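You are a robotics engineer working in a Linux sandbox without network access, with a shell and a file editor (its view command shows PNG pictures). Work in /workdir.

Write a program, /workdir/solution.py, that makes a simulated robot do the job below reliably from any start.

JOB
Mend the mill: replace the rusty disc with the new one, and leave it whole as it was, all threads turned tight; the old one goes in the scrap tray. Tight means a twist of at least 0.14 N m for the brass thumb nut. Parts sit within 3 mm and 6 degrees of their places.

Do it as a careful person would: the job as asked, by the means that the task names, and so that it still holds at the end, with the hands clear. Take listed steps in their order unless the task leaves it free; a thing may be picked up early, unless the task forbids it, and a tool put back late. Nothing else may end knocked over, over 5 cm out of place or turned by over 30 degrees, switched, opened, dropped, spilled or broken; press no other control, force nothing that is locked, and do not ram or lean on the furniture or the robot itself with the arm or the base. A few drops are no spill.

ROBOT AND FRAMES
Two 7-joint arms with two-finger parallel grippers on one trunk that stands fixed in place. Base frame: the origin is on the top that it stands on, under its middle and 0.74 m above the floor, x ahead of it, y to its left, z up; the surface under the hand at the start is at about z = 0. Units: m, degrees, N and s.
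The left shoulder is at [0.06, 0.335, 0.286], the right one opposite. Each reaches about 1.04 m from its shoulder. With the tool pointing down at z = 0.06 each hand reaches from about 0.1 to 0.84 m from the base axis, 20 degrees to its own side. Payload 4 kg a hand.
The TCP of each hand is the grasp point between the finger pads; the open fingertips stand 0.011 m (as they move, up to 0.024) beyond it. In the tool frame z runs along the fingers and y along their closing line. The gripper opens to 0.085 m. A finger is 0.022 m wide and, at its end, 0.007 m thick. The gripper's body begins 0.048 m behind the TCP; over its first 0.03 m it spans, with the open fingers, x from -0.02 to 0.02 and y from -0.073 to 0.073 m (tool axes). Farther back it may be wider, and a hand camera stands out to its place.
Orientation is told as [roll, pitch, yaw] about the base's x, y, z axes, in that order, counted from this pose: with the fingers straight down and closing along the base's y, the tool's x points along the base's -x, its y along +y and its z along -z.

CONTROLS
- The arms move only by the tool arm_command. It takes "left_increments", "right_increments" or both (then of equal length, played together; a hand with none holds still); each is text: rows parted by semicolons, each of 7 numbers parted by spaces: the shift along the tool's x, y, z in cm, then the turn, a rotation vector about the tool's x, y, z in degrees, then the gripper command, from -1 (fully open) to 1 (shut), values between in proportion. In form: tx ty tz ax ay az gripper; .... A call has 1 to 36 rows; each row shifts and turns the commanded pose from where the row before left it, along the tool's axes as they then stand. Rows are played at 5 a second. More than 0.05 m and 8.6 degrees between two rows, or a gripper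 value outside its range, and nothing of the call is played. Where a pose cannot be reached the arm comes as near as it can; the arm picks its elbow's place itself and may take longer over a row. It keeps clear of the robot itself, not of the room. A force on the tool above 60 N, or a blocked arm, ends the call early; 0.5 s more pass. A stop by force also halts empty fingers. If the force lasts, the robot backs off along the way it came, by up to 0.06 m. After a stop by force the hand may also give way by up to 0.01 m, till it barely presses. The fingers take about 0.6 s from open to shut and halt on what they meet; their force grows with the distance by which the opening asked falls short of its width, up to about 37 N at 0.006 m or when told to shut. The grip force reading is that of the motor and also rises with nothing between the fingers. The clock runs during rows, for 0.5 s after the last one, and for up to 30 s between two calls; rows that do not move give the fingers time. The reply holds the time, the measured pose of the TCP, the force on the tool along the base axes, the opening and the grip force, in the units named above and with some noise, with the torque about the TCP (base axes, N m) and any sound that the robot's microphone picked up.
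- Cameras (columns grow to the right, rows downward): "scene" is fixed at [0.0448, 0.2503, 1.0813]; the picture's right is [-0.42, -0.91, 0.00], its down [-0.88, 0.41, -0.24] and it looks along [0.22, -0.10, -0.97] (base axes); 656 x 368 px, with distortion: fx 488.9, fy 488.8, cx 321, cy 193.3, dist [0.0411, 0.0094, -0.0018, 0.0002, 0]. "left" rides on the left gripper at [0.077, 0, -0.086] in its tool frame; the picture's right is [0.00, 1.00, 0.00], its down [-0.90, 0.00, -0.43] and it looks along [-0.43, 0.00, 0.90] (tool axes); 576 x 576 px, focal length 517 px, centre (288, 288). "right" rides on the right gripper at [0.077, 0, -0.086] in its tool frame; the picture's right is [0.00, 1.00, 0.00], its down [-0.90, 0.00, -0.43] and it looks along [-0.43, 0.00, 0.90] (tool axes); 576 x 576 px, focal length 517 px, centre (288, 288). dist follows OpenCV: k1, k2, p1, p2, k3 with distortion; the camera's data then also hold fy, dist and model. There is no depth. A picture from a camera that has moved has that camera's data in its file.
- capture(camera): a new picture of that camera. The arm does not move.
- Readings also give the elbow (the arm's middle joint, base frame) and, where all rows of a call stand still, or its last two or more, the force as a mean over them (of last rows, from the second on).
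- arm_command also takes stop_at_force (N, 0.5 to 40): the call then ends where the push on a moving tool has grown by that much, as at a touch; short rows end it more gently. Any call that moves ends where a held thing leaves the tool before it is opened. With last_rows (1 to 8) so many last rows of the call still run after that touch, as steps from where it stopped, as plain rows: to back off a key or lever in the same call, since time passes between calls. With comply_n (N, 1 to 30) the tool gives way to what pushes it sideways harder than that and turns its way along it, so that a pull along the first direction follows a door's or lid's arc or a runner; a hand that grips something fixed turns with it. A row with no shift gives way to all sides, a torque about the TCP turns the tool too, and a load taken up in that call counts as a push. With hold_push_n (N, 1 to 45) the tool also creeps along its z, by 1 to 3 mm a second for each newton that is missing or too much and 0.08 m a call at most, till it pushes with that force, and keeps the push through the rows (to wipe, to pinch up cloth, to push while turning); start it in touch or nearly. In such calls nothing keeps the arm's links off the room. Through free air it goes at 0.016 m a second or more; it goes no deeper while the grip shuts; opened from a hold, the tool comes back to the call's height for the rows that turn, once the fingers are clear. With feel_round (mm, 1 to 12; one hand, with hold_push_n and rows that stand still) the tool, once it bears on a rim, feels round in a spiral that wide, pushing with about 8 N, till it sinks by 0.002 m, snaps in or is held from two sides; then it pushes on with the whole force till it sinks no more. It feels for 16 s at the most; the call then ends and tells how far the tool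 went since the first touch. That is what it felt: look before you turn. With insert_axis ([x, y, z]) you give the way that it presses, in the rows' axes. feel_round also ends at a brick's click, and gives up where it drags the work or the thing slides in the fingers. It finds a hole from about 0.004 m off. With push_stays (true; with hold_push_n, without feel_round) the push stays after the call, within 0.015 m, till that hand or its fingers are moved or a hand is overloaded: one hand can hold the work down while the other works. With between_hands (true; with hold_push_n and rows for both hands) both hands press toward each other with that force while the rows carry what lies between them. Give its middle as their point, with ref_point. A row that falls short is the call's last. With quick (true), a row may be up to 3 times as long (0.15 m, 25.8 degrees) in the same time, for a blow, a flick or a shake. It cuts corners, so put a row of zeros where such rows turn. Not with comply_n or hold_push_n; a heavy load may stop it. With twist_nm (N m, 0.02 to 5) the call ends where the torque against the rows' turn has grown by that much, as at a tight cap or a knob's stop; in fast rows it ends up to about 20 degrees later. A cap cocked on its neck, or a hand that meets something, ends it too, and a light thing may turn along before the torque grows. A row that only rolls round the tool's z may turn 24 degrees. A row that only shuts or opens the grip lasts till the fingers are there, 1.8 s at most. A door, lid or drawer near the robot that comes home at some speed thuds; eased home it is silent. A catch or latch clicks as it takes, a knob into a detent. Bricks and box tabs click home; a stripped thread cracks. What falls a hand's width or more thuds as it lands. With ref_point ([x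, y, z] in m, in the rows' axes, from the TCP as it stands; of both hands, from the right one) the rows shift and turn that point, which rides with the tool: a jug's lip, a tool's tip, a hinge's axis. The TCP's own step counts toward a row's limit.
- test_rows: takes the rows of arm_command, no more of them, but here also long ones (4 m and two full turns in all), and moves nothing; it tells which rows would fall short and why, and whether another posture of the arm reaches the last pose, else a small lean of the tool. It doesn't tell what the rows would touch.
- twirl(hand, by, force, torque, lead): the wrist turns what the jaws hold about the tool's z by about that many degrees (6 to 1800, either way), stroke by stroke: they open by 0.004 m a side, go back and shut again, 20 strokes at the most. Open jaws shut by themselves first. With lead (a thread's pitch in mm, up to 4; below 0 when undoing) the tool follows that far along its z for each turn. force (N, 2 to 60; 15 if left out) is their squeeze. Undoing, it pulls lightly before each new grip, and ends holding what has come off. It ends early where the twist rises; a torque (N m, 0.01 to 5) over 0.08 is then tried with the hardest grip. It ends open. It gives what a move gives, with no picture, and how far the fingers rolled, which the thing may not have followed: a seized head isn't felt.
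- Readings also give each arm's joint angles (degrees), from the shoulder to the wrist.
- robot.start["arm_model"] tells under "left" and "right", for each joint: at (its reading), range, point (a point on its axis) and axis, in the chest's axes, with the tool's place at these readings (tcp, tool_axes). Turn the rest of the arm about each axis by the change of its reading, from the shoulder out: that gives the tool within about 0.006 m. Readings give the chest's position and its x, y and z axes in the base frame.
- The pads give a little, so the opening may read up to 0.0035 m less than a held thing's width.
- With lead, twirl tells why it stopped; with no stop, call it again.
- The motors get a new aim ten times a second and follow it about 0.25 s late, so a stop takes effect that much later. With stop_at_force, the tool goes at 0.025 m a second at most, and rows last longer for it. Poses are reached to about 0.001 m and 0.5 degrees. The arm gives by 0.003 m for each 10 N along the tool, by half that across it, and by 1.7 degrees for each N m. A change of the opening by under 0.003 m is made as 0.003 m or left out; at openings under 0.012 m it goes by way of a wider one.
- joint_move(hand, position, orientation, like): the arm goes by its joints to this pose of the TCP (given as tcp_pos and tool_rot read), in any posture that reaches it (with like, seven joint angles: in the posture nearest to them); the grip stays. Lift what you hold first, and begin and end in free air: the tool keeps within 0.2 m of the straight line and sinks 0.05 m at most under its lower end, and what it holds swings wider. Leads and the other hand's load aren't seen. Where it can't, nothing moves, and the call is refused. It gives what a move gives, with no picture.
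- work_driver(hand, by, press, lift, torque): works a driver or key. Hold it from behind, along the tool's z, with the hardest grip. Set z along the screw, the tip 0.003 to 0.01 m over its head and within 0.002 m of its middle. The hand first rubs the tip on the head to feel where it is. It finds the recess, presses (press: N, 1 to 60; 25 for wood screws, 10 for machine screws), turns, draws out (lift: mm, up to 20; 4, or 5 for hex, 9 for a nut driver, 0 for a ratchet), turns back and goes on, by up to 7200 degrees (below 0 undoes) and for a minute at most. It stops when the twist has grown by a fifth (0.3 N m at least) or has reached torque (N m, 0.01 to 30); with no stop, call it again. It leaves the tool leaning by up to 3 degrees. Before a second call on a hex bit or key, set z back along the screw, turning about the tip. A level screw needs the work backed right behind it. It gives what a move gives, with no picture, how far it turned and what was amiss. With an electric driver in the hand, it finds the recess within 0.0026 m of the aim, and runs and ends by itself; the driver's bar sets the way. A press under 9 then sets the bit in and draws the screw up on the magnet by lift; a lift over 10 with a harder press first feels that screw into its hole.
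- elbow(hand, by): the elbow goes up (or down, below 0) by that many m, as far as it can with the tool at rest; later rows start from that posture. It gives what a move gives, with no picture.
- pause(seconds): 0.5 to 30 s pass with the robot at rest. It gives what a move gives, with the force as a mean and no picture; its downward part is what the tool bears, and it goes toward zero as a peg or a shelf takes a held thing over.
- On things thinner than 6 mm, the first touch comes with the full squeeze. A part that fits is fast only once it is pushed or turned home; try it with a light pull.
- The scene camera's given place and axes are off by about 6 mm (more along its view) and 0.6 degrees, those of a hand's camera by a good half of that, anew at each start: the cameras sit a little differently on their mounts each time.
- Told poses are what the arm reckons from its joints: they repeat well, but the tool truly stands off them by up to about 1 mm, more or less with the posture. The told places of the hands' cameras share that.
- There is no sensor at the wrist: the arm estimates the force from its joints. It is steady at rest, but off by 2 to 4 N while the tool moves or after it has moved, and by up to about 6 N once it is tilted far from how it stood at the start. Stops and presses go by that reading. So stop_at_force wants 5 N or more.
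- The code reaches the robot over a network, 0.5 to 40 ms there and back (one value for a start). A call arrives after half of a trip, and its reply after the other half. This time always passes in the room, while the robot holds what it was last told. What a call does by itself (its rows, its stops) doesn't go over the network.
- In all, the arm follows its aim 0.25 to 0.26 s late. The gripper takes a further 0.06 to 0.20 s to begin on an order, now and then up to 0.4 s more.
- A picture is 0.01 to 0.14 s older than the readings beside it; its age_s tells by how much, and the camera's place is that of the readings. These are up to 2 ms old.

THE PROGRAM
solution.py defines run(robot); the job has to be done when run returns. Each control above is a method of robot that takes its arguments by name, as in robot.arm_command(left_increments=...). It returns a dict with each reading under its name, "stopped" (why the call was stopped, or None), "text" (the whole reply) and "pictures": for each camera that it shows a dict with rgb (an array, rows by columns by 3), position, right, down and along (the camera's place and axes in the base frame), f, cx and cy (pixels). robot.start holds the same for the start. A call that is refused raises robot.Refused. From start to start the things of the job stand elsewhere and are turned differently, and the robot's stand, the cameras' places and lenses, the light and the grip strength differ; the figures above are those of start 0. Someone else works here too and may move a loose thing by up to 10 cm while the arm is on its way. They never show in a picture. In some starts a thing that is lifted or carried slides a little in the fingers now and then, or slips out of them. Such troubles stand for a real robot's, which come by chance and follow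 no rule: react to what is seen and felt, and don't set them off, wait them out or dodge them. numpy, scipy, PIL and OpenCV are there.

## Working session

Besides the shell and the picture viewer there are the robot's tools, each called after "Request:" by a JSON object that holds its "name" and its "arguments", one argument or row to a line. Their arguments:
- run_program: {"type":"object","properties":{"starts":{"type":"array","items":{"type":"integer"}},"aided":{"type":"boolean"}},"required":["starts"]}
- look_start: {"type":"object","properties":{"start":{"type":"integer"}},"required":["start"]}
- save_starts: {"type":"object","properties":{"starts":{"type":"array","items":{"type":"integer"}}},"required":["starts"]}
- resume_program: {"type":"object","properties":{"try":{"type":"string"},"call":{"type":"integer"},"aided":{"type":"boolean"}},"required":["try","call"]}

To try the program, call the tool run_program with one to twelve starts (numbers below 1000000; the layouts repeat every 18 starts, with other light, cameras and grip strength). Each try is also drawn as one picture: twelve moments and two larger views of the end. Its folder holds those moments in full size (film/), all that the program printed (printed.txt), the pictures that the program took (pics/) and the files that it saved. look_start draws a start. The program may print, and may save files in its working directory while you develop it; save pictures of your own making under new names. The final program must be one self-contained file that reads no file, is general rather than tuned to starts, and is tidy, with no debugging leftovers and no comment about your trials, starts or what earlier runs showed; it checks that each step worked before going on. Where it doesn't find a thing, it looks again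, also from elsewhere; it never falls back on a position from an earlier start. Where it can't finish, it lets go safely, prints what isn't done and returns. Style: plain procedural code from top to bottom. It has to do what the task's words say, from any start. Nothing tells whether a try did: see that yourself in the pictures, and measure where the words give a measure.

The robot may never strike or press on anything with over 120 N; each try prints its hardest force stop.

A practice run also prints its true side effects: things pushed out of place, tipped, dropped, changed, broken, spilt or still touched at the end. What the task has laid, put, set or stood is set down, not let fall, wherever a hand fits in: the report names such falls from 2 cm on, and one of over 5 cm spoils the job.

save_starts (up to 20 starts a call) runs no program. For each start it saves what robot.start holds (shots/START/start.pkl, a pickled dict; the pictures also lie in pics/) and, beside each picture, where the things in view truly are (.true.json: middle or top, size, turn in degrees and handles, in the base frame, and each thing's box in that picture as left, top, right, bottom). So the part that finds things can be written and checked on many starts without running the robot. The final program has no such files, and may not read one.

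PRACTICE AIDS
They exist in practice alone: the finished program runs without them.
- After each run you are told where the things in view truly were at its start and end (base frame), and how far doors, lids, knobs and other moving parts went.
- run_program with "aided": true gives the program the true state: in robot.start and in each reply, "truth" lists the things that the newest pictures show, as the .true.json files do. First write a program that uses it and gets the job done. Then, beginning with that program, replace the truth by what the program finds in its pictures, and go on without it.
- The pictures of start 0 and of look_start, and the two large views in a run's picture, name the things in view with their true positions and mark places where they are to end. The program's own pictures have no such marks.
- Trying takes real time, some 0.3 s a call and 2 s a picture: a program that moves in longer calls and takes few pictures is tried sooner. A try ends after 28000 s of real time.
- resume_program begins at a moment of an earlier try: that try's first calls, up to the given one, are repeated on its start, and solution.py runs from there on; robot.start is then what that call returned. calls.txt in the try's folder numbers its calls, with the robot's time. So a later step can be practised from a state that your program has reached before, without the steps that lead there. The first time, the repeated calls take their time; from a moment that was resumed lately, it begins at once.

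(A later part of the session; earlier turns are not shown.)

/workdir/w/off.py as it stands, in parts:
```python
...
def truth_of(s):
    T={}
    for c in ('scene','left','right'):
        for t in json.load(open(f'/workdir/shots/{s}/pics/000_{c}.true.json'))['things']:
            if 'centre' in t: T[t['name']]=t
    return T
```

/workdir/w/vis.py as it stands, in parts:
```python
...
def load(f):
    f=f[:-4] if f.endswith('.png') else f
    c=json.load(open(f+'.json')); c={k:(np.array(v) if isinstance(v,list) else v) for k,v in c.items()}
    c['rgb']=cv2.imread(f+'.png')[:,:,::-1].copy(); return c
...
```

View /workdir/w/a.png

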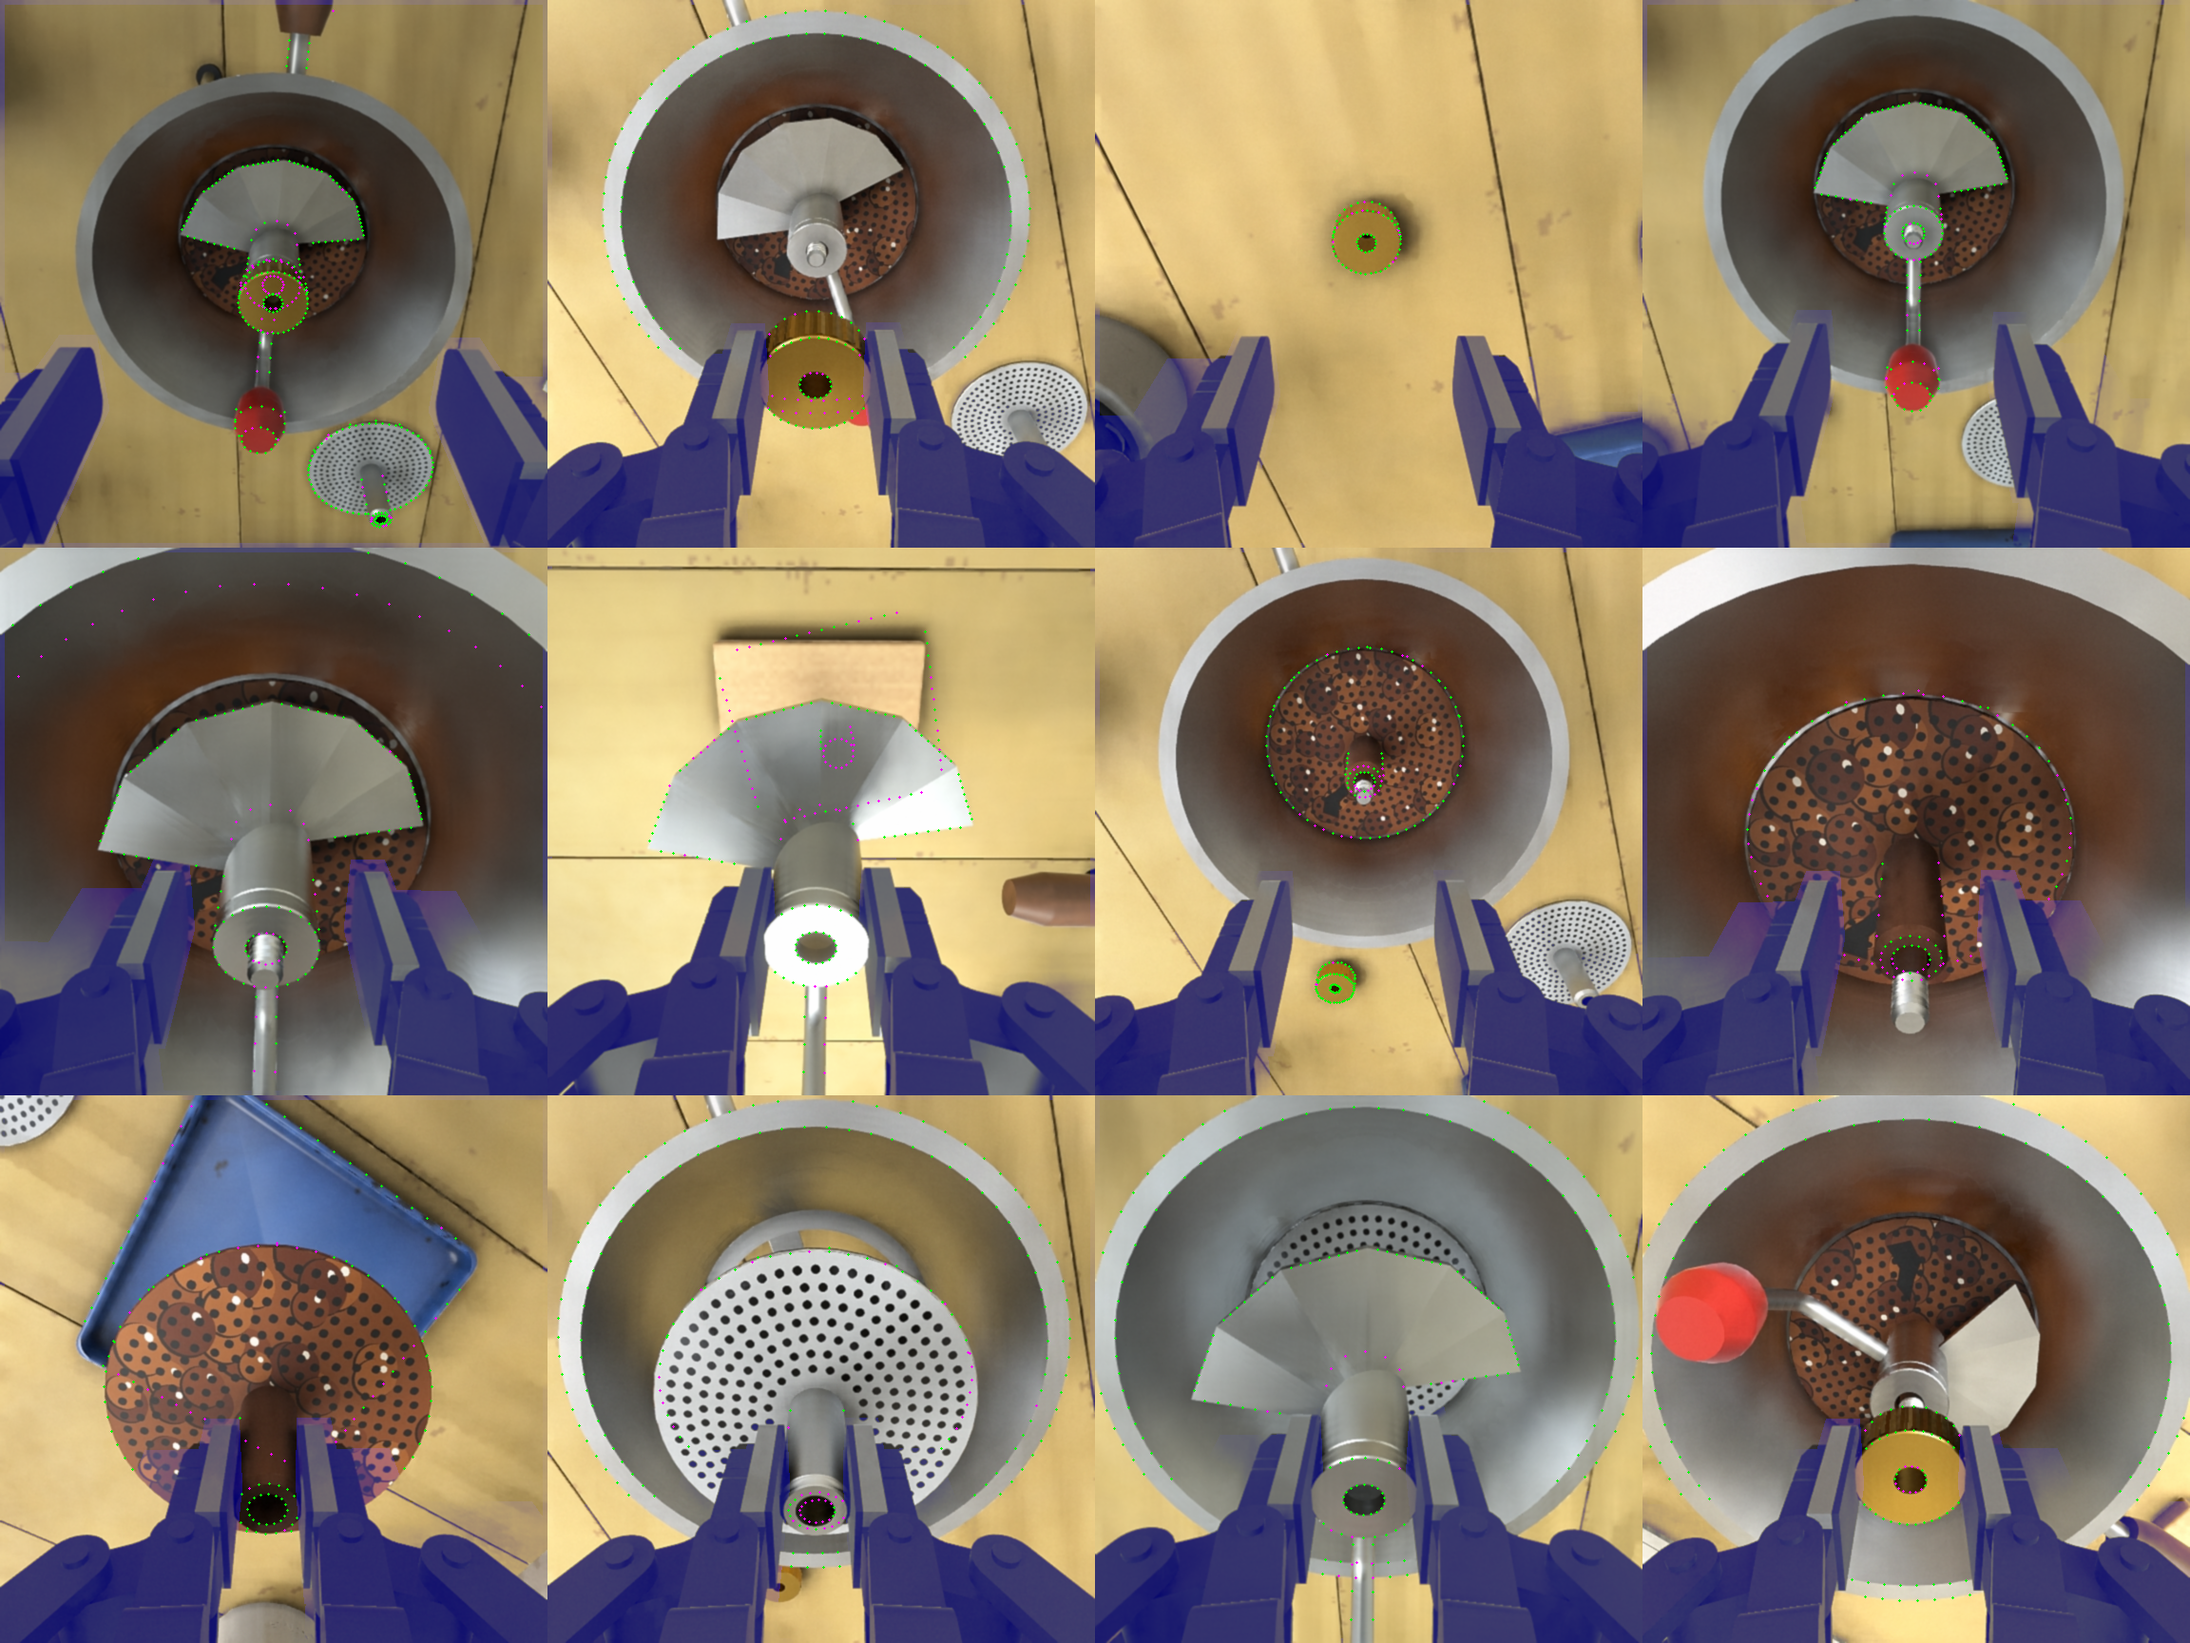

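```bash
cd /workdir; for r in 004 005 006 007 008; do echo "== $r"; sed -n '/^def run/,$p' runs/${r}_start0/solution.py | cut -c1-200; cut -c1-260 runs/${r}_start0/printed.txt | grep -v "^ fix" | head -34; done | head -230
```

```text
== 004
def run(robot):
    keep(robot.start); h='left'
    n=np.array(tr(robot.start,'brass thumb nut')['centre'])
    go(robot,'right',[0.35,-0.2,0.35],rot([0,0,0]))
    go(robot,h,[n[0],n[1],0.2],rot([0,0,-5]),gc(0.045)); truth(robot,h)
    go(robot,h,[n[0],n[1],0.136],rot([0,0,-5]),gc(0.045),step=0.01); truth(robot,h)
    show(grip(robot,h,gc(0.02)),h,'grip'); truth(robot,h)
    for i in range(8):
        r=keep(robot.twirl(hand=h,by=-360,force=30,lead=-1.25)); show(r,h,'twirl'); 
        if i==0: print(r['text']); print(r.keys())
        truth(robot,h)
go right [ 0.35 -0.2   0.35] err mm [-0.3 -0.3  0.5] deg 0.14 None F [1.9, 0.9, 0.2] w 0.0851 q [28.5, 0.7, 4.7, 97.8, -0.2, 81.5, 156.4] pics []
go left [0.265 0.231 0.2  ] err mm [-0.5  0.1 -0.3] deg 0.42 None F [-2.3, 2.1, -0.7] w 0.0451 q [-67.7, -14.2, -77.6, 129.6, -16.6, 54.8, -174.8] pics []
    food mill bowl [0.274, 0.275, 0.059] -95.0 0 [0.0, 0.118] {}
    new disc [0.348, 0.004, 0.025] 13.0 0 [0.0, 0.05] {}
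    mill crank [0.264, 0.218, 0.098] -95.0 2 [0.053, 0.143] {}
    brass thumb nut [0.265, 0.231, 0.116] -95.0 0 [0.107, 0.125] {}
    rusty disc [0.265, 0.231, 0.075] -95.0 0 [0.05, 0.1] {}
go left [0.265 0.231 0.136] err mm [ 0.6 -0.1  0.5] deg 0.33 None F [0.0, -0.4, -1.1] w 0.0451 q [-93.6, -22.9, -97.1, 137.2, -33.6, 45.0, -154.0] pics []
    food mill bowl [0.274, 0.275, 0.059] -95.0 0 [0.0, 0.118] {}
    new disc [0.348, 0.004, 0.025] 13.0 0 [0.0, 0.05] {}
    mill crank [0.264, 0.218, 0.098] -95.0 2 [0.053, 0.143] {}
    brass thumb nut [0.265, 0.231, 0.116] -95.0 0 [0.107, 0.125] {}
    rusty disc [0.265, 0.231, 0.075] -95.0 0 [0.05, 0.1] {}
grip t 8.3 [0.2655, 0.2305, 0.1366] [-0.4, -0.1, -4.9] F [0.0, -2.8, -1.2] T [0.03, 0.16, 0.03] w 0.0301 32.0 q [-93.6, -22.8, -97.1, 137.2, -33.7, 44.9, -154.0] stopped: None ["left joints allow a turn about the tool's z of: [360.0, -80.0]"]
    food mill bowl [0.274, 0.275, 0.059] -95.0 0 [0.0, 0.118] {}
    new disc [0.348, 0.004, 0.025] 13.0 0 [0.0, 0.05] {}
    mill crank [0.264, 0.218, 0.098] -95.0 2 [0.053, 0.143] {}
    brass thumb nut [0.265, 0.23, 0.116] -95.0 0 [0.107, 0.125] {}
    rusty disc [0.265, 0.231, 0.075] -95.0 0 [0.05, 0.1] {}
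twirl t 53.9 [0.2633, 0.2251, 0.1372] [0.2, -0.4, -4.9] F [0.2, -0.2, -1.3] T [0.11, 0.14, 0.04] w 0.0448 0.0 q [-93.0, -52.3, -71.3, 137.2, -51.6, 73.6, -124.0] stopped: None ['fingers rolled: -360.0', 'strokes: 4']
t: 53.9
left_tcp_pos: [0.2633, 0.2251, 0.1372]
left_tool_rot: [0.2, -0.4, -4.9]
left_contact_force: [0.2, -0.2, -1.3]
left_mean force: [0.09, -0.26, -1.11]
left_torque: [0.11, 0.14, 0.04]
left_grip_width: 0.0448
left_grip_force: 0.0
left_joint angles: [-93.0, -52.3, -71.3, 137.2, -51.6, 73.6, -124.0]
left_elbow: [0.0682, -0.0068, 0.538]
right_tcp_pos: [0.3499, -0.1995, 0.3502]
right_tool_rot: [0.0, 0.1, 0.1]
right_contact_force: [1.9, 0.8, -0.1]
right_mean force: [1.85, 0.67, -0.14]
== 005
def run(robot):
    keep(robot.start); h='left'
    p,R=pose(h); show(robot.start,h)
    p=np.array([0.266,0.2225,0.1435])
    go(robot,h,p,rot([0,0,-5]),gc(0.045))
    show(grip(robot,h,gc(0.02)),h,'grip'); truth(robot,h)
    for k in range(4):
        go(robot,h,p+[0,0,0.001*(k+1)],rot([0,0,-5]),gc(0.02)); show(keep(robot.pause(seconds=0.5)),h); truth(robot,h)
    go(robot,h,p,rot([0,0,-5]),gc(0.02))
    for k in range(6):
        r=keep(robot.arm_command(left_increments=txt([[0,0,-0.005,0,0,-7.5,gc(0.02)]]*2))); show(r,h,'turn'); truth(robot,h)
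    p,R=pose(h)
    for k in range(4):
        go(robot,h,p+[0,0,0.002*(k+1)],R,gc(0.02)); show(keep(robot.pause(seconds=0.5)),h); truth(robot,h)
 t 242.9 [0.2658, 0.2216, 0.1444] [1.4, -0.2, -4.7] F [-1.7, 0.8, 0.7] T [-0.2, -0.08, -0.13] w 0.0451 0.0 q [-94.4, -59.9, -65.6, 135.4, -51.8, 82.7, -121.0] stopped: None ['fingers rolled: -360.0', 'strokes: 3']
go left [0.266  0.2225 0.1435] err mm [ 0.2  0.5 -0.4] deg 0.3 None F [-0.7, -0.2, 1.1] w 0.0451 q [-95.7, -58.5, -66.2, 136.0, -52.2, 82.1, -119.0] pics []
grip t 244.7 [0.2663, 0.2223, 0.1433] [-0.2, -0.2, -5.2] F [-1.2, -2.1, 2.1] T [-0.11, -0.12, -0.05] w 0.0301 33.1 q [-95.7, -58.5, -66.2, 136.0, -52.2, 82.2, -119.0] stopped: None ["left joints allow a turn about the tool's z of: [360.0, -80.0]"]
    food mill bowl [0.274, 0.267, 0.059] -95.0 0 [0.0, 0.118] {}
    new disc [0.348, 0.004, 0.025] 13.0 0 [0.0, 0.05] {}
    mill crank [0.265, 0.209, 0.098] -95.0 3 [0.052, 0.144] {}
    brass thumb nut [0.266, 0.222, 0.123] -95.0 0 [0.114, 0.132] {}
    rusty disc [0.266, 0.223, 0.075] -95.0 0 [0.05, 0.1] {}
go left [0.266  0.2225 0.1445] err mm [-0.2  0.  -0.3] deg 0.33 None F [0.2, -0.8, 1.6] w 0.0301 q [-95.8, -58.6, -66.2, 135.6, -51.9, 82.6, -119.7] pics []
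 t 246.6 [0.2658, 0.2225, 0.1441] [-0.1, 0.1, -4.7] F [0.5, -0.8, 1.6] T [-0.22, -0.14, 0.08] w 0.0301 33.2 q [-95.8, -58.6, -66.2, 135.7, -51.9, 82.6, -119.7] stopped: None []
    food mill bowl [0.274, 0.267, 0.059] -95.0 0 [0.0, 0.118] {}
    new disc [0.348, 0.004, 0.025] 13.0 0 [0.0, 0.05] {}
    mill crank [0.265, 0.209, 0.098] -95.0 3 [0.052, 0.144] {}
    brass thumb nut [0.266, 0.223, 0.124] -94.0 0 [0.115, 0.133] {}
    rusty disc [0.266, 0.223, 0.075] -95.0 0 [0.05, 0.1] {}
go left [0.266  0.2225 0.1455] err mm [-0.4  0.   0.5] deg 0.5 None F [-1.8, 1.0, -0.5] w 0.0301 q [-95.1, -58.8, -65.7, 135.5, -51.6, 82.6, -119.8] pics []
 t 248.4 [0.2659, 0.2224, 0.146] [0.4, -0.1, -5.2] F [-1.8, 1.0, -0.5] T [-0.12, -0.06, -0.1] w 0.0301 33.4 q [-95.1, -58.7, -65.7, 135.4, -51.6, 82.6, -119.8] stopped: None []
    food mill bowl [0.274, 0.267, 0.059] -95.0 0 [0.0, 0.118] {}
    new disc [0.348, 0.004, 0.025] 13.0 0 [0.0, 0.05] {}
    mill crank [0.265, 0.209, 0.098] -95.0 3 [0.051, 0.144] {}
    brass thumb nut [0.266, 0.223, 0.126] -95.0 1 [0.117, 0.135] {}
    rusty disc [0.266, 0.223, 0.075] -95.0 0 [0.05, 0.1] {}
go left [0.266  0.2225 0.1465] err mm [ 0.3  0.8 -0.3] deg 0.33 None F [-1.8, 1.6, -1.0] w 0.0301 q [-95.8, -58.4, -65.9, 135.4, -51.6, 82.7, -119.7] pics []
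 t 250.2 [0.2662, 0.2232, 0.1461] [-0.1, 0.1, -4.7] F [-1.7, 1.7, -0.8] T [-0.27, -0.19, -0.07] w 0.0301 32.8 q [-95.8, -58.4, -65.9, 135.5, -51.6, 82.7, -119.7] stopped: None []
    food mill bowl [0.274, 0.267, 0.059] -95.0 0 [0.0, 0.118] {}
    new disc [0.348, 0.004, 0.025] 13.0 0 [0.0, 0.05] {}
    mill crank [0.265, 0.209, 0.098] -95.0 3 [0.051, 0.144] {}
    brass thumb nut [0.266, 0.223, 0.126] -94.0 0 [0.117, 0.135] {}
    rusty disc [0.266, 0.223, 0.075] -95.0 0 [0.05, 0.1] {}
go left [0.266  0.2225 0.1475] err mm [-0.5 -0.2  0.3] deg 0.33 None F [-2.4, 2.3, -2.0] w 0.0301 q [-95.3, -58.2, -65.7, 135.3, -51.3, 82.8, -119.7] pics []
 t 252.0 [0.2655, 0.2224, 0.1476] [-0.1, 0.1, -5.2] F [-2.5, 2.3, -2.0] T [-0.36, -0.16, -0.1] w 0.0301 33.1 q [-95.4, -58.2, -65.7, 135.3, -51.3, 82.8, -119.7] stopped: None []
    food mill bowl [0.274, 0.267, 0.059] -95.0 0 [0.0, 0.118] {}
    new disc [0.348, 0.004, 0.025] 13.0 0 [0.0, 0.05] {}
    mill crank [0.265, 0.209, 0.098] -95.0 3 [0.051, 0.144] {}
== 006
def run(robot):
    keep(robot.start); h='right'
    go(robot,'left',[0.3,0.6,0.3],rot([0,0,0]))
    go(robot,h,[0.265,0.231,0.25],rot([0,0,-100]))
    def cmd(rs,**k): return keep(robot.arm_command(**{h+'_increments':txt(rs)},**k))
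    show(keep(robot.pause(seconds=0.5)),h,'pause')
    for i in range(2): show(cmd([[0]*6+[-1]]),h,'zero')
    for i in range(5): show(cmd([[0.03,0,0,0,0,0,-1]]),h,'x+.3')
    for i in range(5): show(cmd([[-0.03,0,0,0,0,0,-1]]),h,'x-.3')
    for i in range(3): show(cmd([[0,0,0.03,0,0,0,-1]]),h,'z+.3')
    show(cmd([[0,0,0,0,0,24,-1]]*6),h,'roll')
    show(keep(robot.pause(seconds=0.5)),h,'pause')
    for k in range(2):
        show(cmd([[0,0,0,0,0,-24,-1]]*12),h,'roll')
        show(keep(robot.pause(seconds=0.5)),h,'pause')
        show(cmd([[0,0,0,0,0,24,-1]]*12),h,'roll')
    try: show(cmd([[0,0,-0.008,0,0,-24,-1]]*12),h,'roll+z')
    except robot.Refused as e: print('refused',e)
    try: show(cmd([[0,0,0.008,0,0,24,-1]]*12,quick=True),h,'roll+z quick')
    except robot.Refused as e: print('refused',e)
    for k in range(6): show(cmd([[0,0,0,0,0,-8,-1]]*6),h,'slow')
    r=robot.test_rows(right_increments='0 0 -60 0 0 0 -1'); print(r)
    r=robot.test_rows(right_increments='0 0 -1 0 0 0 -1'); print(r)
go left [0.3 0.6 0.3] err mm [-0.1 -0.3 -0.1] deg 0.1 None F [-1.8, 1.4, -0.9] w 0.0851 q [-20.7, 8.6, 32.6, 99.8, -4.8, 73.0, -125.5] pics []
go right [0.265 0.231 0.25 ] err mm [ 0.2  0.  -0.4] deg 0.46 None F [0.7, -0.2, 0.7] w 0.0851 q [76.5, 43.2, 15.7, 53.8, -10.5, 84.6, 16.0] pics []
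pause t 6.5 [0.2651, 0.2308, 0.2501] [0.0, -0.2, -99.9] F [0.7, 0.3, 0.7] T [-0.19, 0.12, 0.12] w 0.0851 0.1 q [76.4, 43.0, 15.6, 54.0, -10.5, 84.4, 16.3] stopped: None []
zero t 7.2 [0.2651, 0.2308, 0.2501] [0.0, -0.2, -99.9] F [0.8, 0.5, 0.8] T [-0.21, 0.14, 0.1] w 0.0851 0.0 q [76.4, 43.0, 15.6, 54.0, -10.5, 84.4, 16.3] stopped: None ["right joints allow a turn about the tool's z of: [210.0, -180.0]"]
zero t 7.9 [0.2651, 0.2308, 0.25] [0.0, -0.2, -99.9] F [0.7, 0.2, 1.0] T [-0.15, 0.15, 0.1] w 0.0851 0.1 q [76.4, 43.0, 15.6, 54.0, -10.5, 84.4, 16.3] stopped: None ["right joints allow a turn about the tool's z of: [210.0, -180.0]"]
x+.3 t 8.7 [0.2651, 0.2308, 0.25] [0.0, -0.2, -99.9] F [0.6, 0.3, 0.7] T [-0.18, 0.12, 0.1] w 0.0851 0.0 q [76.4, 43.0, 15.6, 54.0, -10.5, 84.4, 16.3] stopped: None ["right joints allow a turn about the tool's z of: [210.0, -180.0]"]
x+.3 t 9.4 [0.2656, 0.2318, 0.2498] [0.0, -0.3, -99.9] F [1.1, 0.6, 0.1] T [-0.21, 0.14, 0.17] w 0.0851 0.1 q [76.4, 43.2, 15.5, 53.7, -10.5, 84.6, 16.2] stopped: None ["right joints allow a turn about the tool's z of: [210.0, -180.0]"]
x+.3 t 10.1 [0.2656, 0.2319, 0.2498] [0.0, -0.2, -99.9] F [1.3, 0.4, 0.0] T [-0.18, 0.19, 0.15] w 0.0851 0.1 q [76.4, 43.1, 15.5, 53.7, -10.5, 84.5, 16.2] stopped: None ["right joints allow a turn about the tool's z of: [210.0, -180.0]"]
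x+.3 t 10.9 [0.2656, 0.2319, 0.2499] [0.0, -0.2, -99.9] F [1.2, 0.5, 0.0] T [-0.18, 0.17, 0.17] w 0.0851 0.0 q [76.4, 43.1, 15.5, 53.7, -10.5, 84.5, 16.2] stopped: None ["right joints allow a turn about the tool's z of: [210.0, -180.0]"]
x+.3 t 11.6 [0.2656, 0.2319, 0.2499] [0.0, -0.2, -99.9] F [1.1, 0.6, -0.1] T [-0.2, 0.15, 0.15] w 0.0851 0.1 q [76.4, 43.1, 15.5, 53.7, -10.5, 84.5, 16.2] stopped: None ["right joints allow a turn about the tool's z of: [210.0, -180.0]"]
x-.3 t 12.3 [0.2656, 0.2319, 0.2499] [0.0, -0.2, -99.9] F [1.3, 0.6, 0.1] T [-0.2, 0.19, 0.16] w 0.0851 0.0 q [76.4, 43.1, 15.5, 53.7, -10.5, 84.5, 16.2] stopped: None ["right joints allow a turn about the tool's z of: [210.0, -180.0]"]
x-.3 t 13.1 [0.2656, 0.2319, 0.2499] [0.0, -0.2, -99.9] F [1.2, 0.5, 0.0] T [-0.2, 0.18, 0.17] w 0.0851 0.1 q [76.4, 43.1, 15.5, 53.7, -10.5, 84.5, 16.2] stopped: None ["right joints allow a turn about the tool's z of: [210.0, -180.0]"]
x-.3 t 13.8 [0.2656, 0.2319, 0.2499] [0.0, -0.2, -99.9] F [1.0, 0.7, 0.0] T [-0.24, 0.15, 0.16] w 0.0851 0.1 q [76.4, 43.1, 15.5, 53.7, -10.5, 84.5, 16.2] stopped: None ["right joints allow a turn about the tool's z of: [210.0, -180.0]"]
x-.3 t 14.5 [0.2652, 0.231, 0.2497] [0.0, -0.2, -99.9] F [1.3, 0.3, 0.5] T [-0.11, 0.24, 0.09] w 0.0851 0.1 q [76.4, 43.0, 15.5, 54.0, -10.5, 84.4, 16.2] stopped: None ["right joints allow a turn about the tool's z of: [210.0, -180.0]"]
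x-.3 t 15.2 [0.2652, 0.2309, 0.2497] [0.0, -0.2, -99.9] F [1.5, 0.4, 0.6] T [-0.12, 0.27, 0.09] w 0.0851 0.0 q [76.4, 43.0, 15.5, 54.0, -10.5, 84.4, 16.2] stopped: None ["right joints allow a turn about the tool's z of: [210.0, -180.0]"]
z+.3 t 16.0 [0.2652, 0.2309, 0.2496] [0.0, -0.2, -99.9] F [1.4, 0.4, 0.5] T [-0.13, 0.27, 0.09] w 0.0851 0.0 q [76.4, 43.0, 15.5, 54.0, -10.5, 84.4, 16.2] stopped: None ["right joints allow a turn about the tool's z of: [210.0, -180.0]"]
z+.3 t 16.7 [0.2649, 0.231, 0.2489] [0.0, -0.2, -99.9] F [1.4, 0.3, 1.4] T [-0.06, 0.21, 0.12] w 0.0851 0.2 q [76.4, 43.0, 15.5, 54.2, -10.5, 84.2, 16.3] stopped: None ["right joints allow a turn about the tool's z of: [210.0, -180.0]"]
z+.3 t 17.4 [0.2649, 0.231, 0.2487] [0.0, -0.2, -99.9] F [1.6, 0.1, 1.5] T [-0.03, 0.23, 0.13] w 0.0851 0.1 q [76.4, 43.0, 15.5, 54.2, -10.5, 84.2, 16.3] stopped: None ["right joints allow a turn about the tool's z of: [210.0, -180.0]"]
roll t 20.3 [0.2654, 0.231, 0.2496] [-0.3, 0.2, 116.0] F [1.6, -0.5, 0.6] T [-0.01, 0.27, 0.02] w 0.0851 0.0 q [93.5, 51.2, 62.9, 55.7, -43.8, 93.1, -110.0] stopped: None ["right joints allow a turn about the tool's z of: [70.0, -310.0]"]
pause t 21.4 [0.265, 0.2307, 0.2487] [-0.3, 0.1, 116.3] F [1.7, -0.3, 1.1] T [0.01, 0.29, 0.04] w 0.0851 0.1 q [93.5, 51.2, 62.8, 55.8, -43.8, 93.1, -109.7] stopped: None []
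roll t 26.4 [0.266, 0.2308, 0.2486] [0.1, 0.0, 44.1] F [2.0, 0.3, 0.4] T [-0.12, 0.33, 0.08] w 0.0851 0.1 q [50.0, 52.1, -55.7, 52.9, 40.6, 90.9, 132.9] stopped: None ["right joints allow a turn about the tool's z of: [340.0, -50.0]"]
pause t 27.4 [0.2651, 0.231, 0.2487] [0.0, 0.0, 43.9] F [1.7, 0.5, 0.9] T [-0.15, 0.27, 0.07] w 0.0851 0.0 q [50.1, 52.0, -55.5, 52.8, 40.5, 90.9, 132.7] stopped: None []
roll t 32.5 [0.2651, 0.2312, 0.2486] [-0.3, 0.1, 115.9] F [1.4, 0.8, 2.5] T [-0.24, 0.18, 0.07] w 0.0851 0.1 q [93.9, 51.9, 64.6, 55.8, -45.2, 93.7, -109.5] stopped: None ["right joints allow a turn about the tool's z of: [70.0, -310.0]"]
roll t 37.3 [0.2651, 0.2309, 0.2485] [0.0, 0.0, 44.1] F [1.2, 0.8, 1.1] T [-0.24, 0.2, 0.05] w 0.0851 0.0 q [48.9, 54.0, -61.5, 52.7, 45.4, 92.9, 130.8] stopped: None ["right joints allow a turn about the tool's z of: [340.0, -50.0]"]
pause t 38.4 [0.265, 0.2309, 0.249] [0.0, 0.0, 43.8] F [1.1, 0.8, 1.0] T [-0.26, 0.17, 0.06] w 0.0851 0.1 q [48.9, 53.9, -61.3, 52.7, 45.2, 92.9, 130.6] stopped: None []
roll t 43.4 [0.265, 0.2311, 0.249] [-0.2, -0.1, 115.9] F [0.6, 1.3, 1.0] T [-0.38, 0.05, 0.06] w 0.0851 0.0 q [92.0, 49.6, 57.4, 55.8, -39.9, 91.3, -111.9] stopped: None ["right joints allow a turn about the tool's z of: [70.0, -320.0]"]
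roll+z t 48.3 [0.2649, 0.231, 0.2504] [0.1, -0.2, 44.3] F [1.4, -0.7, 1.2] T [0.05, 0.2, 0.01] w 0.0851 0.1 q [48.4, 54.4, -63.5, 52.9, 46.9, 93.3, 130.2] stopped: None ["right joints allow a turn about the tool's z of: [330.0, -50.0]"]
roll+z quick t 53.2 [0.2642, 0.2315, 0.2493] [-0.3, -0.1, 115.8] F [2.0, -0.4, 1.0] T [-0.02, 0.32, 0.13] w 0.0851 0.0 q [93.6, 51.3, 63.3, 55.9, -44.3, 93.2, -110.0] stopped: None ["right joints allow a turn about the tool's z of: [70.0, -310.0]"]
slow t 54.9 [0.265, 0.2307, 0.2486] [0.0, -0.1, 164.1] F [1.0, 0.4, 0.4] T [-0.25, 0.16, -0.08] w 0.0851 0.1 q [90.8, 48.8, 54.1, 55.4, -37.7, 90.7, -64.9] stopped: None ["right joints allow a turn about the tool's z of: [120.0, -270.0]"]
slow t 56.6 [0.2658, 0.2305, 0.2483] [0.0, 0.0, -147.9] F [2.0, -0.4, -0.3] T [-0.07, 0.28, -0.05] w 0.0851 0.1 q [87.9, 46.5, 44.7, 55.5, -30.8, 87.9, -20.3] stopped: None ["right joints allow a turn about the tool's z of: [170.0, -220.0]"]
slow t 58.4 [0.2655, 0.231, 0.2492] [0.0, 0.0, -99.8] F [1.0, 0.0, 0.3] T [-0.21, 0.03, 0.08] w 0.0851 0.1 q [84.1, 44.7, 34.6, 55.0, -23.6, 86.1, 23.8] stopped: None ["right joints allow a turn about the tool's z of: [210.0, -170.0]"]
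slow t 60.1 [0.2646, 0.2313, 0.2489] [0.1, 0.0, -51.9] F [0.1, 0.5, 0.2] T [-0.21, 0.01, 0.11] w 0.0851 0.0 q [80.2, 43.3, 24.3, 55.0, -16.4, 84.4, 67.6] stopped: None ["right joints allow a turn about the tool's z of: [260.0, -120.0]"]
slow t 61.8 [0.2648, 0.2309, 0.249] [0.2, -0.1, -4.0] F [1.2, 1.0, 0.7] T [-0.15, 0.13, 0.0] w 0.0851 0.1 q [75.9, 42.5, 14.2, 55.0, -9.6, 83.3, 111.7] stopped: None ["right joints allow a turn about the tool's z of: [310.0, -70.0]"]
slow t 63.5 [0.2657, 0.2307, 0.249] [-0.1, -0.1, 44.1] F [1.0, -0.5, 1.3] T [-0.06, 0.1, -0.08] w 0.0851 0.1 q [71.4, 42.6, 3.7, 54.2, -2.3, 83.3, 155.7] stopped: None ["right joints allow a turn about the tool's z of: [360.0, -30.0]"]
== 007
def run(robot):
    begin(robot)
    for t in robot.start['truth']:
        if 'centre' in t: T[t['name']]=t
    h='right'
    move('left',[0.3,0.6,0.3],-90)
    n=xy(NUT); mid=az(h,n)-180
    move(h,P(n,0.22),mid-120,(0,0),w=0.044); truth(h)
    move(h,P(n,0.136),step=0.015); truth(h,[NUT,BOWL])
    z=0.136
    for k in range(9):
        jaws(h,0.02,None); z+=0.00125*240/360
        move(h,P(n,z),mid+120,astep=12,tag='turn'); truth(h,[NUT,BOWL])
        if k==8: break
        jaws(h,0.042,None); move(h,None,mid-120,astep=24,tag=None)
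    up(h,0.015,step=0.003); truth(h,[NUT,BOWL])
    up(h,0.05); truth(h,[NUT,BOWL])
    spot=np.array([0.17,0.03])
    move(h,P(spot,0.2),az(h,spot)-180); move(h,P(spot,0.05)); truth(h,[NUT])
    move(h,P(spot,0.02),stop_at_force=6,step=0.002); truth(h,[NUT])
    jaws(h,0.05); up(h,0.1); truth(h,[NUT])
    move(h,[0.3,-0.15,0.3])
    h='left'; n=xy(OLD); cy=T[CRANK]['yaw']
    move(h,P(n,0.22),cy-180,(0,0),w=0.044); truth(h,[CRANK,OLD])
    move(h,P(n,0.11),step=0.015); truth(h,[CRANK,OLD])
    jaws(h,0.015); truth(h,[CRANK,OLD])
    up(h,0.07,step=0.008); truth(h,[CRANK,OLD,BOWL])
    peg=xy('crank rest')
    move(h,P(peg,0.19),-180,step=0.025); truth(h,[CRANK])
    move(h,P(peg,0.125),step=0.02); truth(h,[CRANK])
    move(h,P(peg,0.06),stop_at_force=6,step=0.004); truth(h,[CRANK,'crank rest'])
    jaws(h,0.044); truth(h,[CRANK]); up(h,0.11); truth(h,[CRANK])
    move(h,[0.3,0.55,0.3])
    h='right'
    move(h,P(n,0.22),mid,(0,0),w=0.04); truth(h,[OLD])
    move(h,P(n,0.10),step=0.015); truth(h,[OLD])
    jaws(h,0.008); up(h,0.085,step=0.008); truth(h,[OLD,BOWL])
    tray=xy('scrap tray')
    move(h,P(tray,0.18),az(h,tray)-180,step=0.025); truth(h,[OLD]); move(h,P(tray,0.07))
    move(h,P(tray,0.04),stop_at_force=6,step=0.003); jaws(h,0.04); up(h,0.1); truth(h,[OLD])
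    move(h,P(n,0.25),mid); truth(h,[BOWL]);  move(h,P(n,0.17)); truth(h,[BOWL]); move(h,P(n,0.25))
move err[-0.1  0.4  0.4] l t 3.0 [0.2999, 0.6004, 0.3004] [0.1, -0.2, -90.0] F [-1.4, 0.7, 0.3] T 0.03 w 0.0851 0.1 q [-26, 8, 26, 99, -4, 73, -36]  
move err[ 0.  -0.4 -1.8] r t 9.3 [0.265, 0.2306, 0.2182] [0.0, 0.2, 130.1] F [1.3, 0.6, -0.1] T 0.12 w 0.0441 0.1 q [87, 47, 41, 59, -29, 83, -102]  
move err[-0.9  0.5  0.5] r t 11.1 [0.2641, 0.2315, 0.1365] [0.0, 0.1, 130.3] F [1.2, 0.6, 0.5] T 0.1 w 0.0441 0.0 q [88, 51, 40, 67, -32, 72, -99]  
    food mill bowl [0.274, 0.275, 0.059] -95.0 0 [0.0, 0.118]
    brass thumb nut [0.265, 0.231, 0.116] -95.0 0 [0.107, 0.125]
turn err[ 2.4 -0.4  1.1] r t 16.8 [0.2674, 0.2306, 0.1379] [0.1, -0.2, 10.4] F [4.1, -0.6, 2.8] T 0.07 w 0.0287 31.7 q [62, 48, -16, 65, 13, 67, 112]  
    food mill bowl [0.274, 0.275, 0.059] -95.0 0 [0.0, 0.118]
    brass thumb nut [0.265, 0.231, 0.116] 145.0 0 [0.107, 0.125]
turn err[ 3.5  0.1 -0.4] r t 27.8 [0.2685, 0.2311, 0.1373] [0.1, -0.1, 10.4] F [3.2, 1.4, -2.0] T 0.12 w 0.0287 29.3 q [81, 48, 24, 66, -19, 68, 133]  
    food mill bowl [0.275, 0.276, 0.059] -94.0 0 [0.0, 0.118]
    brass thumb nut [0.267, 0.231, 0.117] 25.0 0 [0.108, 0.126]
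turn err[1.6 0.  0.8] r t 38.9 [0.2666, 0.231, 0.1393] [0.0, 0.0, 10.0] F [3.8, -0.8, 2.8] T 0.06 w 0.029 29.7 q [82, 48, 26, 66, -21, 69, 133]  
    food mill bowl [0.275, 0.276, 0.059] -94.0 0 [0.0, 0.118]
    brass thumb nut [0.267, 0.231, 0.118] -94.0 0 [0.109, 0.127]
turn err[0.5 0.8 0.3] r t 50.6 [0.2655, 0.2318, 0.1396] [0.1, -0.1, 10.4] F [3.6, 2.6, -1.4] T 0.0 w 0.0287 36.4 q [83, 48, 28, 66, -22, 69, 135]  
    food mill bowl [0.271, 0.277, 0.059] -93.0 0 [0.0, 0.118]
    brass thumb nut [0.264, 0.232, 0.119] 146.0 0 [0.11, 0.128]
turn err[-1.4  0.3  1.2] r t 62.0 [0.2636, 0.2313, 0.1414] [0.1, 0.1, 10.8] F [-0.7, 1.4, 2.5] T 0.02 w 0.0287 29.9 q [82, 48, 25, 66, -20, 69, 133]  
    food mill bowl [0.271, 0.276, 0.059] -93.0 0 [0.0, 0.118]
    brass thumb nut [0.264, 0.232, 0.12] 26.0 0 [0.111, 0.129]
turn err[-1.6  0.3  0.5] r t 73.3 [0.2634, 0.2313, 0.1415] [0.2, 0.1, 10.8] F [-0.4, 0.8, 1.2] T 0.07 w 0.029 29.3 q [82, 48, 26, 66, -21, 69, 134]  
    food mill bowl [0.271, 0.276, 0.059] -93.0 0 [0.0, 0.118]
    brass thumb nut [0.264, 0.232, 0.121] -93.0 0 [0.112, 0.13]
turn err[-1.7  0.5  1. ] r t 84.6 [0.2633, 0.2315, 0.1428] [0.1, 0.3, 10.6] F [-1.9, -0.2, 2.7] T -0.02 w 0.029 29.5 q [84, 48, 30, 66, -24, 70, 136]  
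    food mill bowl [0.271, 0.276, 0.059] -93.0 0 [0.0, 0.118]
    brass thumb nut [0.264, 0.232, 0.121] 147.0 0 [0.112, 0.13]
turn err[-0.9  0.5  1.2] r t 96.5 [0.2641, 0.2315, 0.1439] [0.0, 0.3, 10.5] F [-1.1, 0.5, 1.7] T 0.25 w 0.029 29.9 q [84, 49, 31, 66, -25, 71, 136]  
    food mill bowl [0.271, 0.276, 0.059] -93.0 0 [0.0, 0.118]
    brass thumb nut [0.264, 0.232, 0.122] 27.0 0 [0.113, 0.131]
turn err[-0.8 -0.1  0.2] r t 108.0 [0.2642, 0.2309, 0.1437] [-0.1, 0.3, 10.6] F [-1.5, 0.6, -0.9] T -0.11 w 0.029 29.9 q [86, 49, 35, 66, -27, 71, 138]  
    food mill bowl [0.271, 0.276, 0.059] -92.0 0 [0.0, 0.118]
    brass thumb nut [0.265, 0.231, 0.123] -93.0 0 [0.114, 0.132]
move err[0.3 0.  1.1] r t 110.0 [0.2653, 0.231, 0.1596] [-0.3, 0.0, 10.3] F [2.0, 0.2, -8.0] T 0.02 w 0.029 36.6 q [85, 48, 35, 64, -26, 74, 137]  
    food mill bowl [0.273, 0.275, 0.074] -93.0 1 [0.014, 0.135]
== 008
```

```bash
cd /workdir; cat > w/lay.py <<'E'
exec(open('/workdir/w/off.py').read())
for s in range(18):
    T=truth_of(s); o='%2d'%s
    for n in ('rusty disc','new disc','scrap tray','crank rest','leaflet'):
        o+=' | '+(('%.3f %.3f y%d'%(*T[n]['centre'][:2],T[n]['yaw'])) if n in T else '-')
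    print(o)
print(truth_of(0)['leaflet'])
E
python3 w/lay.py; python3 - <<'E'
import pickle
s=pickle.load(open('/workdir/shots/0/start.pkl','rb'))
import pprint; pprint.pprint(s['arm_model'],width=200,compact=True)
E
```

```text
 0 | 0.265 0.231 y-95 | 0.348 0.004 y13 | 0.310 -0.180 y-90 | 0.320 0.495 y-90 | 0.596 0.288 y-98
 1 | 0.327 0.141 y-71 | 0.400 -0.060 y152 | 0.360 -0.230 y-90 | - | 0.613 0.285 y-81
 2 | 0.307 0.166 y-112 | 0.401 -0.061 y-90 | 0.360 -0.230 y-90 | 0.370 0.445 y-90 | 0.654 0.079 y-86
 3 | 0.359 0.181 y-82 | 0.152 0.019 y-60 | 0.310 -0.180 y-90 | 0.320 0.495 y-90 | 0.603 0.297 y-93
 4 | 0.495 0.005 y-8 | 0.703 -0.008 y106 | - | 0.205 0.020 y0 | 0.597 0.307 y5
 5 | 0.235 0.157 y-100 | 0.340 -0.060 y-1 | 0.260 -0.230 y-90 | 0.270 0.445 y-90 | 0.530 0.220 y-84
 6 | 0.237 0.177 y-86 | 0.299 -0.001 y-80 | 0.310 -0.180 y-90 | 0.320 0.495 y-90 | 0.496 0.151 y-84
 7 | 0.327 0.275 y-96 | 0.356 0.058 y34 | 0.310 -0.130 y-90 | 0.320 0.545 y-90 | 0.606 0.294 y-92
 8 | 0.289 0.176 y-98 | 0.374 -0.020 y-126 | 0.360 -0.230 y-90 | 0.370 0.445 y-90 | 0.586 0.105 y-95
 9 | 0.323 0.161 y-103 | 0.240 -0.025 y88 | 0.310 -0.180 y-90 | 0.320 0.495 y-90 | 0.603 0.151 y-97
10 | 0.262 0.148 y-112 | 0.412 -0.065 y106 | 0.360 -0.230 y-90 | 0.370 0.445 y-90 | 0.615 0.058 y-88
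11 | 0.273 0.249 y-123 | 0.301 0.039 y-87 | 0.310 -0.130 y-90 | 0.320 0.545 y-90 | 0.591 0.220 y-94
12 | 0.306 0.167 y-64 | 0.260 -0.045 y-106 | 0.360 -0.230 y-90 | 0.370 0.445 y-90 | 0.638 0.179 y-91
13 | 0.270 0.177 y-81 | 0.313 -0.035 y-82 | 0.260 -0.230 y-90 | 0.270 0.445 y-90 | 0.530 0.176 y-94
14 | 0.266 0.169 y-120 | 0.276 -0.048 y85 | 0.360 -0.230 y-90 | 0.370 0.445 y-90 | 0.655 0.178 y-96
15 | 0.350 0.220 y-105 | 0.377 0.016 y-125 | 0.360 -0.180 y-90 | 0.370 0.495 y-90 | -
16 | 0.355 0.172 y-76 | 0.280 -0.048 y71 | - | 0.370 0.445 y-90 | 0.623 0.103 y-88
17 | 0.288 0.156 y-129 | 0.214 -0.067 y-13 | 0.360 -0.230 y-90 | - | 0.635 0.251 y-80
{'name': 'leaflet', 'centre': [0.596, 0.288, 0.133], 'size': [0.42, 0.193, 0.265], 'yaw': -98.0, 'tilt': 0, 'foot_top_z': [0.0, 0.265], 'box': [349, 244, 576, 576]}
{'left': {'at': [-2.25, 4.33, 20.49, 97.24, -1.52, 78.69, -156.94],
          'axis': [[0.0, 0.0, -1.0], [-0.0392, 0.9992, 0.0], [0.0754, 0.003, 0.9972], [-0.3855, 0.9223, 0.0264], [0.9028, 0.3829, -0.1958], [-0.3904, 0.9206, 0.0004], [0.0002, 0.0005, -1.0]],
          'point': [[0.06, 0.33, -0.1283], [0.0598, 0.3354, 0.0], [0.0754, 0.3424, 0.2098], [0.0937, 0.3371, 0.4194], [0.2843, 0.411, 0.3785], [0.38, 0.4514, 0.3577], [0.3801, 0.4514, 0.1903]],
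          'range': [[-175.0, 175.0], [-126.0, 126.0], [-175.0, 175.0], [2.0, 145.0], [-175.0, 175.0], [-117.0, 117.0], [-175.0, 175.0]],
          'slides': [False, False, False, False, False, False, False],
          'tcp': [0.3802, 0.4514, 0.0482],
          'tool_axes': [[-1.0, 0.0014, -0.0002], [0.0014, 1.0, 0.0005], [0.0002, 0.0005, -1.0]]},
 'right': {'at': [45.18, 19.36, -0.61, 67.63, 0.17, 93.05, 134.39],
           'axis': [[0.0, 0.0, 1.0], [-0.7093, 0.7049, 0.0], [-0.2337, -0.2351, -0.9435], [-0.7164, 0.6977, 0.0036], [-0.6969, -0.7152, -0.0525], [-0.7162, 0.6978, 0.0005], [0.0009, 0.0002, 1.0]],
           'point': [[0.06, -0.33, -0.1283], [0.0638, -0.3338, 0.0], [0.1175, -0.2888, 0.1985], [0.1621, -0.2349, 0.397], [0.3028, -0.0814, 0.408], [0.3765, -0.0055, 0.4136],
                     [0.3762, -0.0054, 0.2461]],
           'range': [[-175.0, 175.0], [-126.0, 126.0], [-175.0, 175.0], [2.0, 145.0], [-175.0, 175.0], [-117.0, 117.0], [-175.0, 175.0]],
           'slides': [False, False, False, False, False, False, False],
           'tcp': [0.3761, -0.0054, 0.1041],
           'tool_axes': [[-1.0, -0.0024, 0.0009], [-0.0024, 1.0, -0.0002], [-0.0009, -0.0002, -1.0]]}}
```

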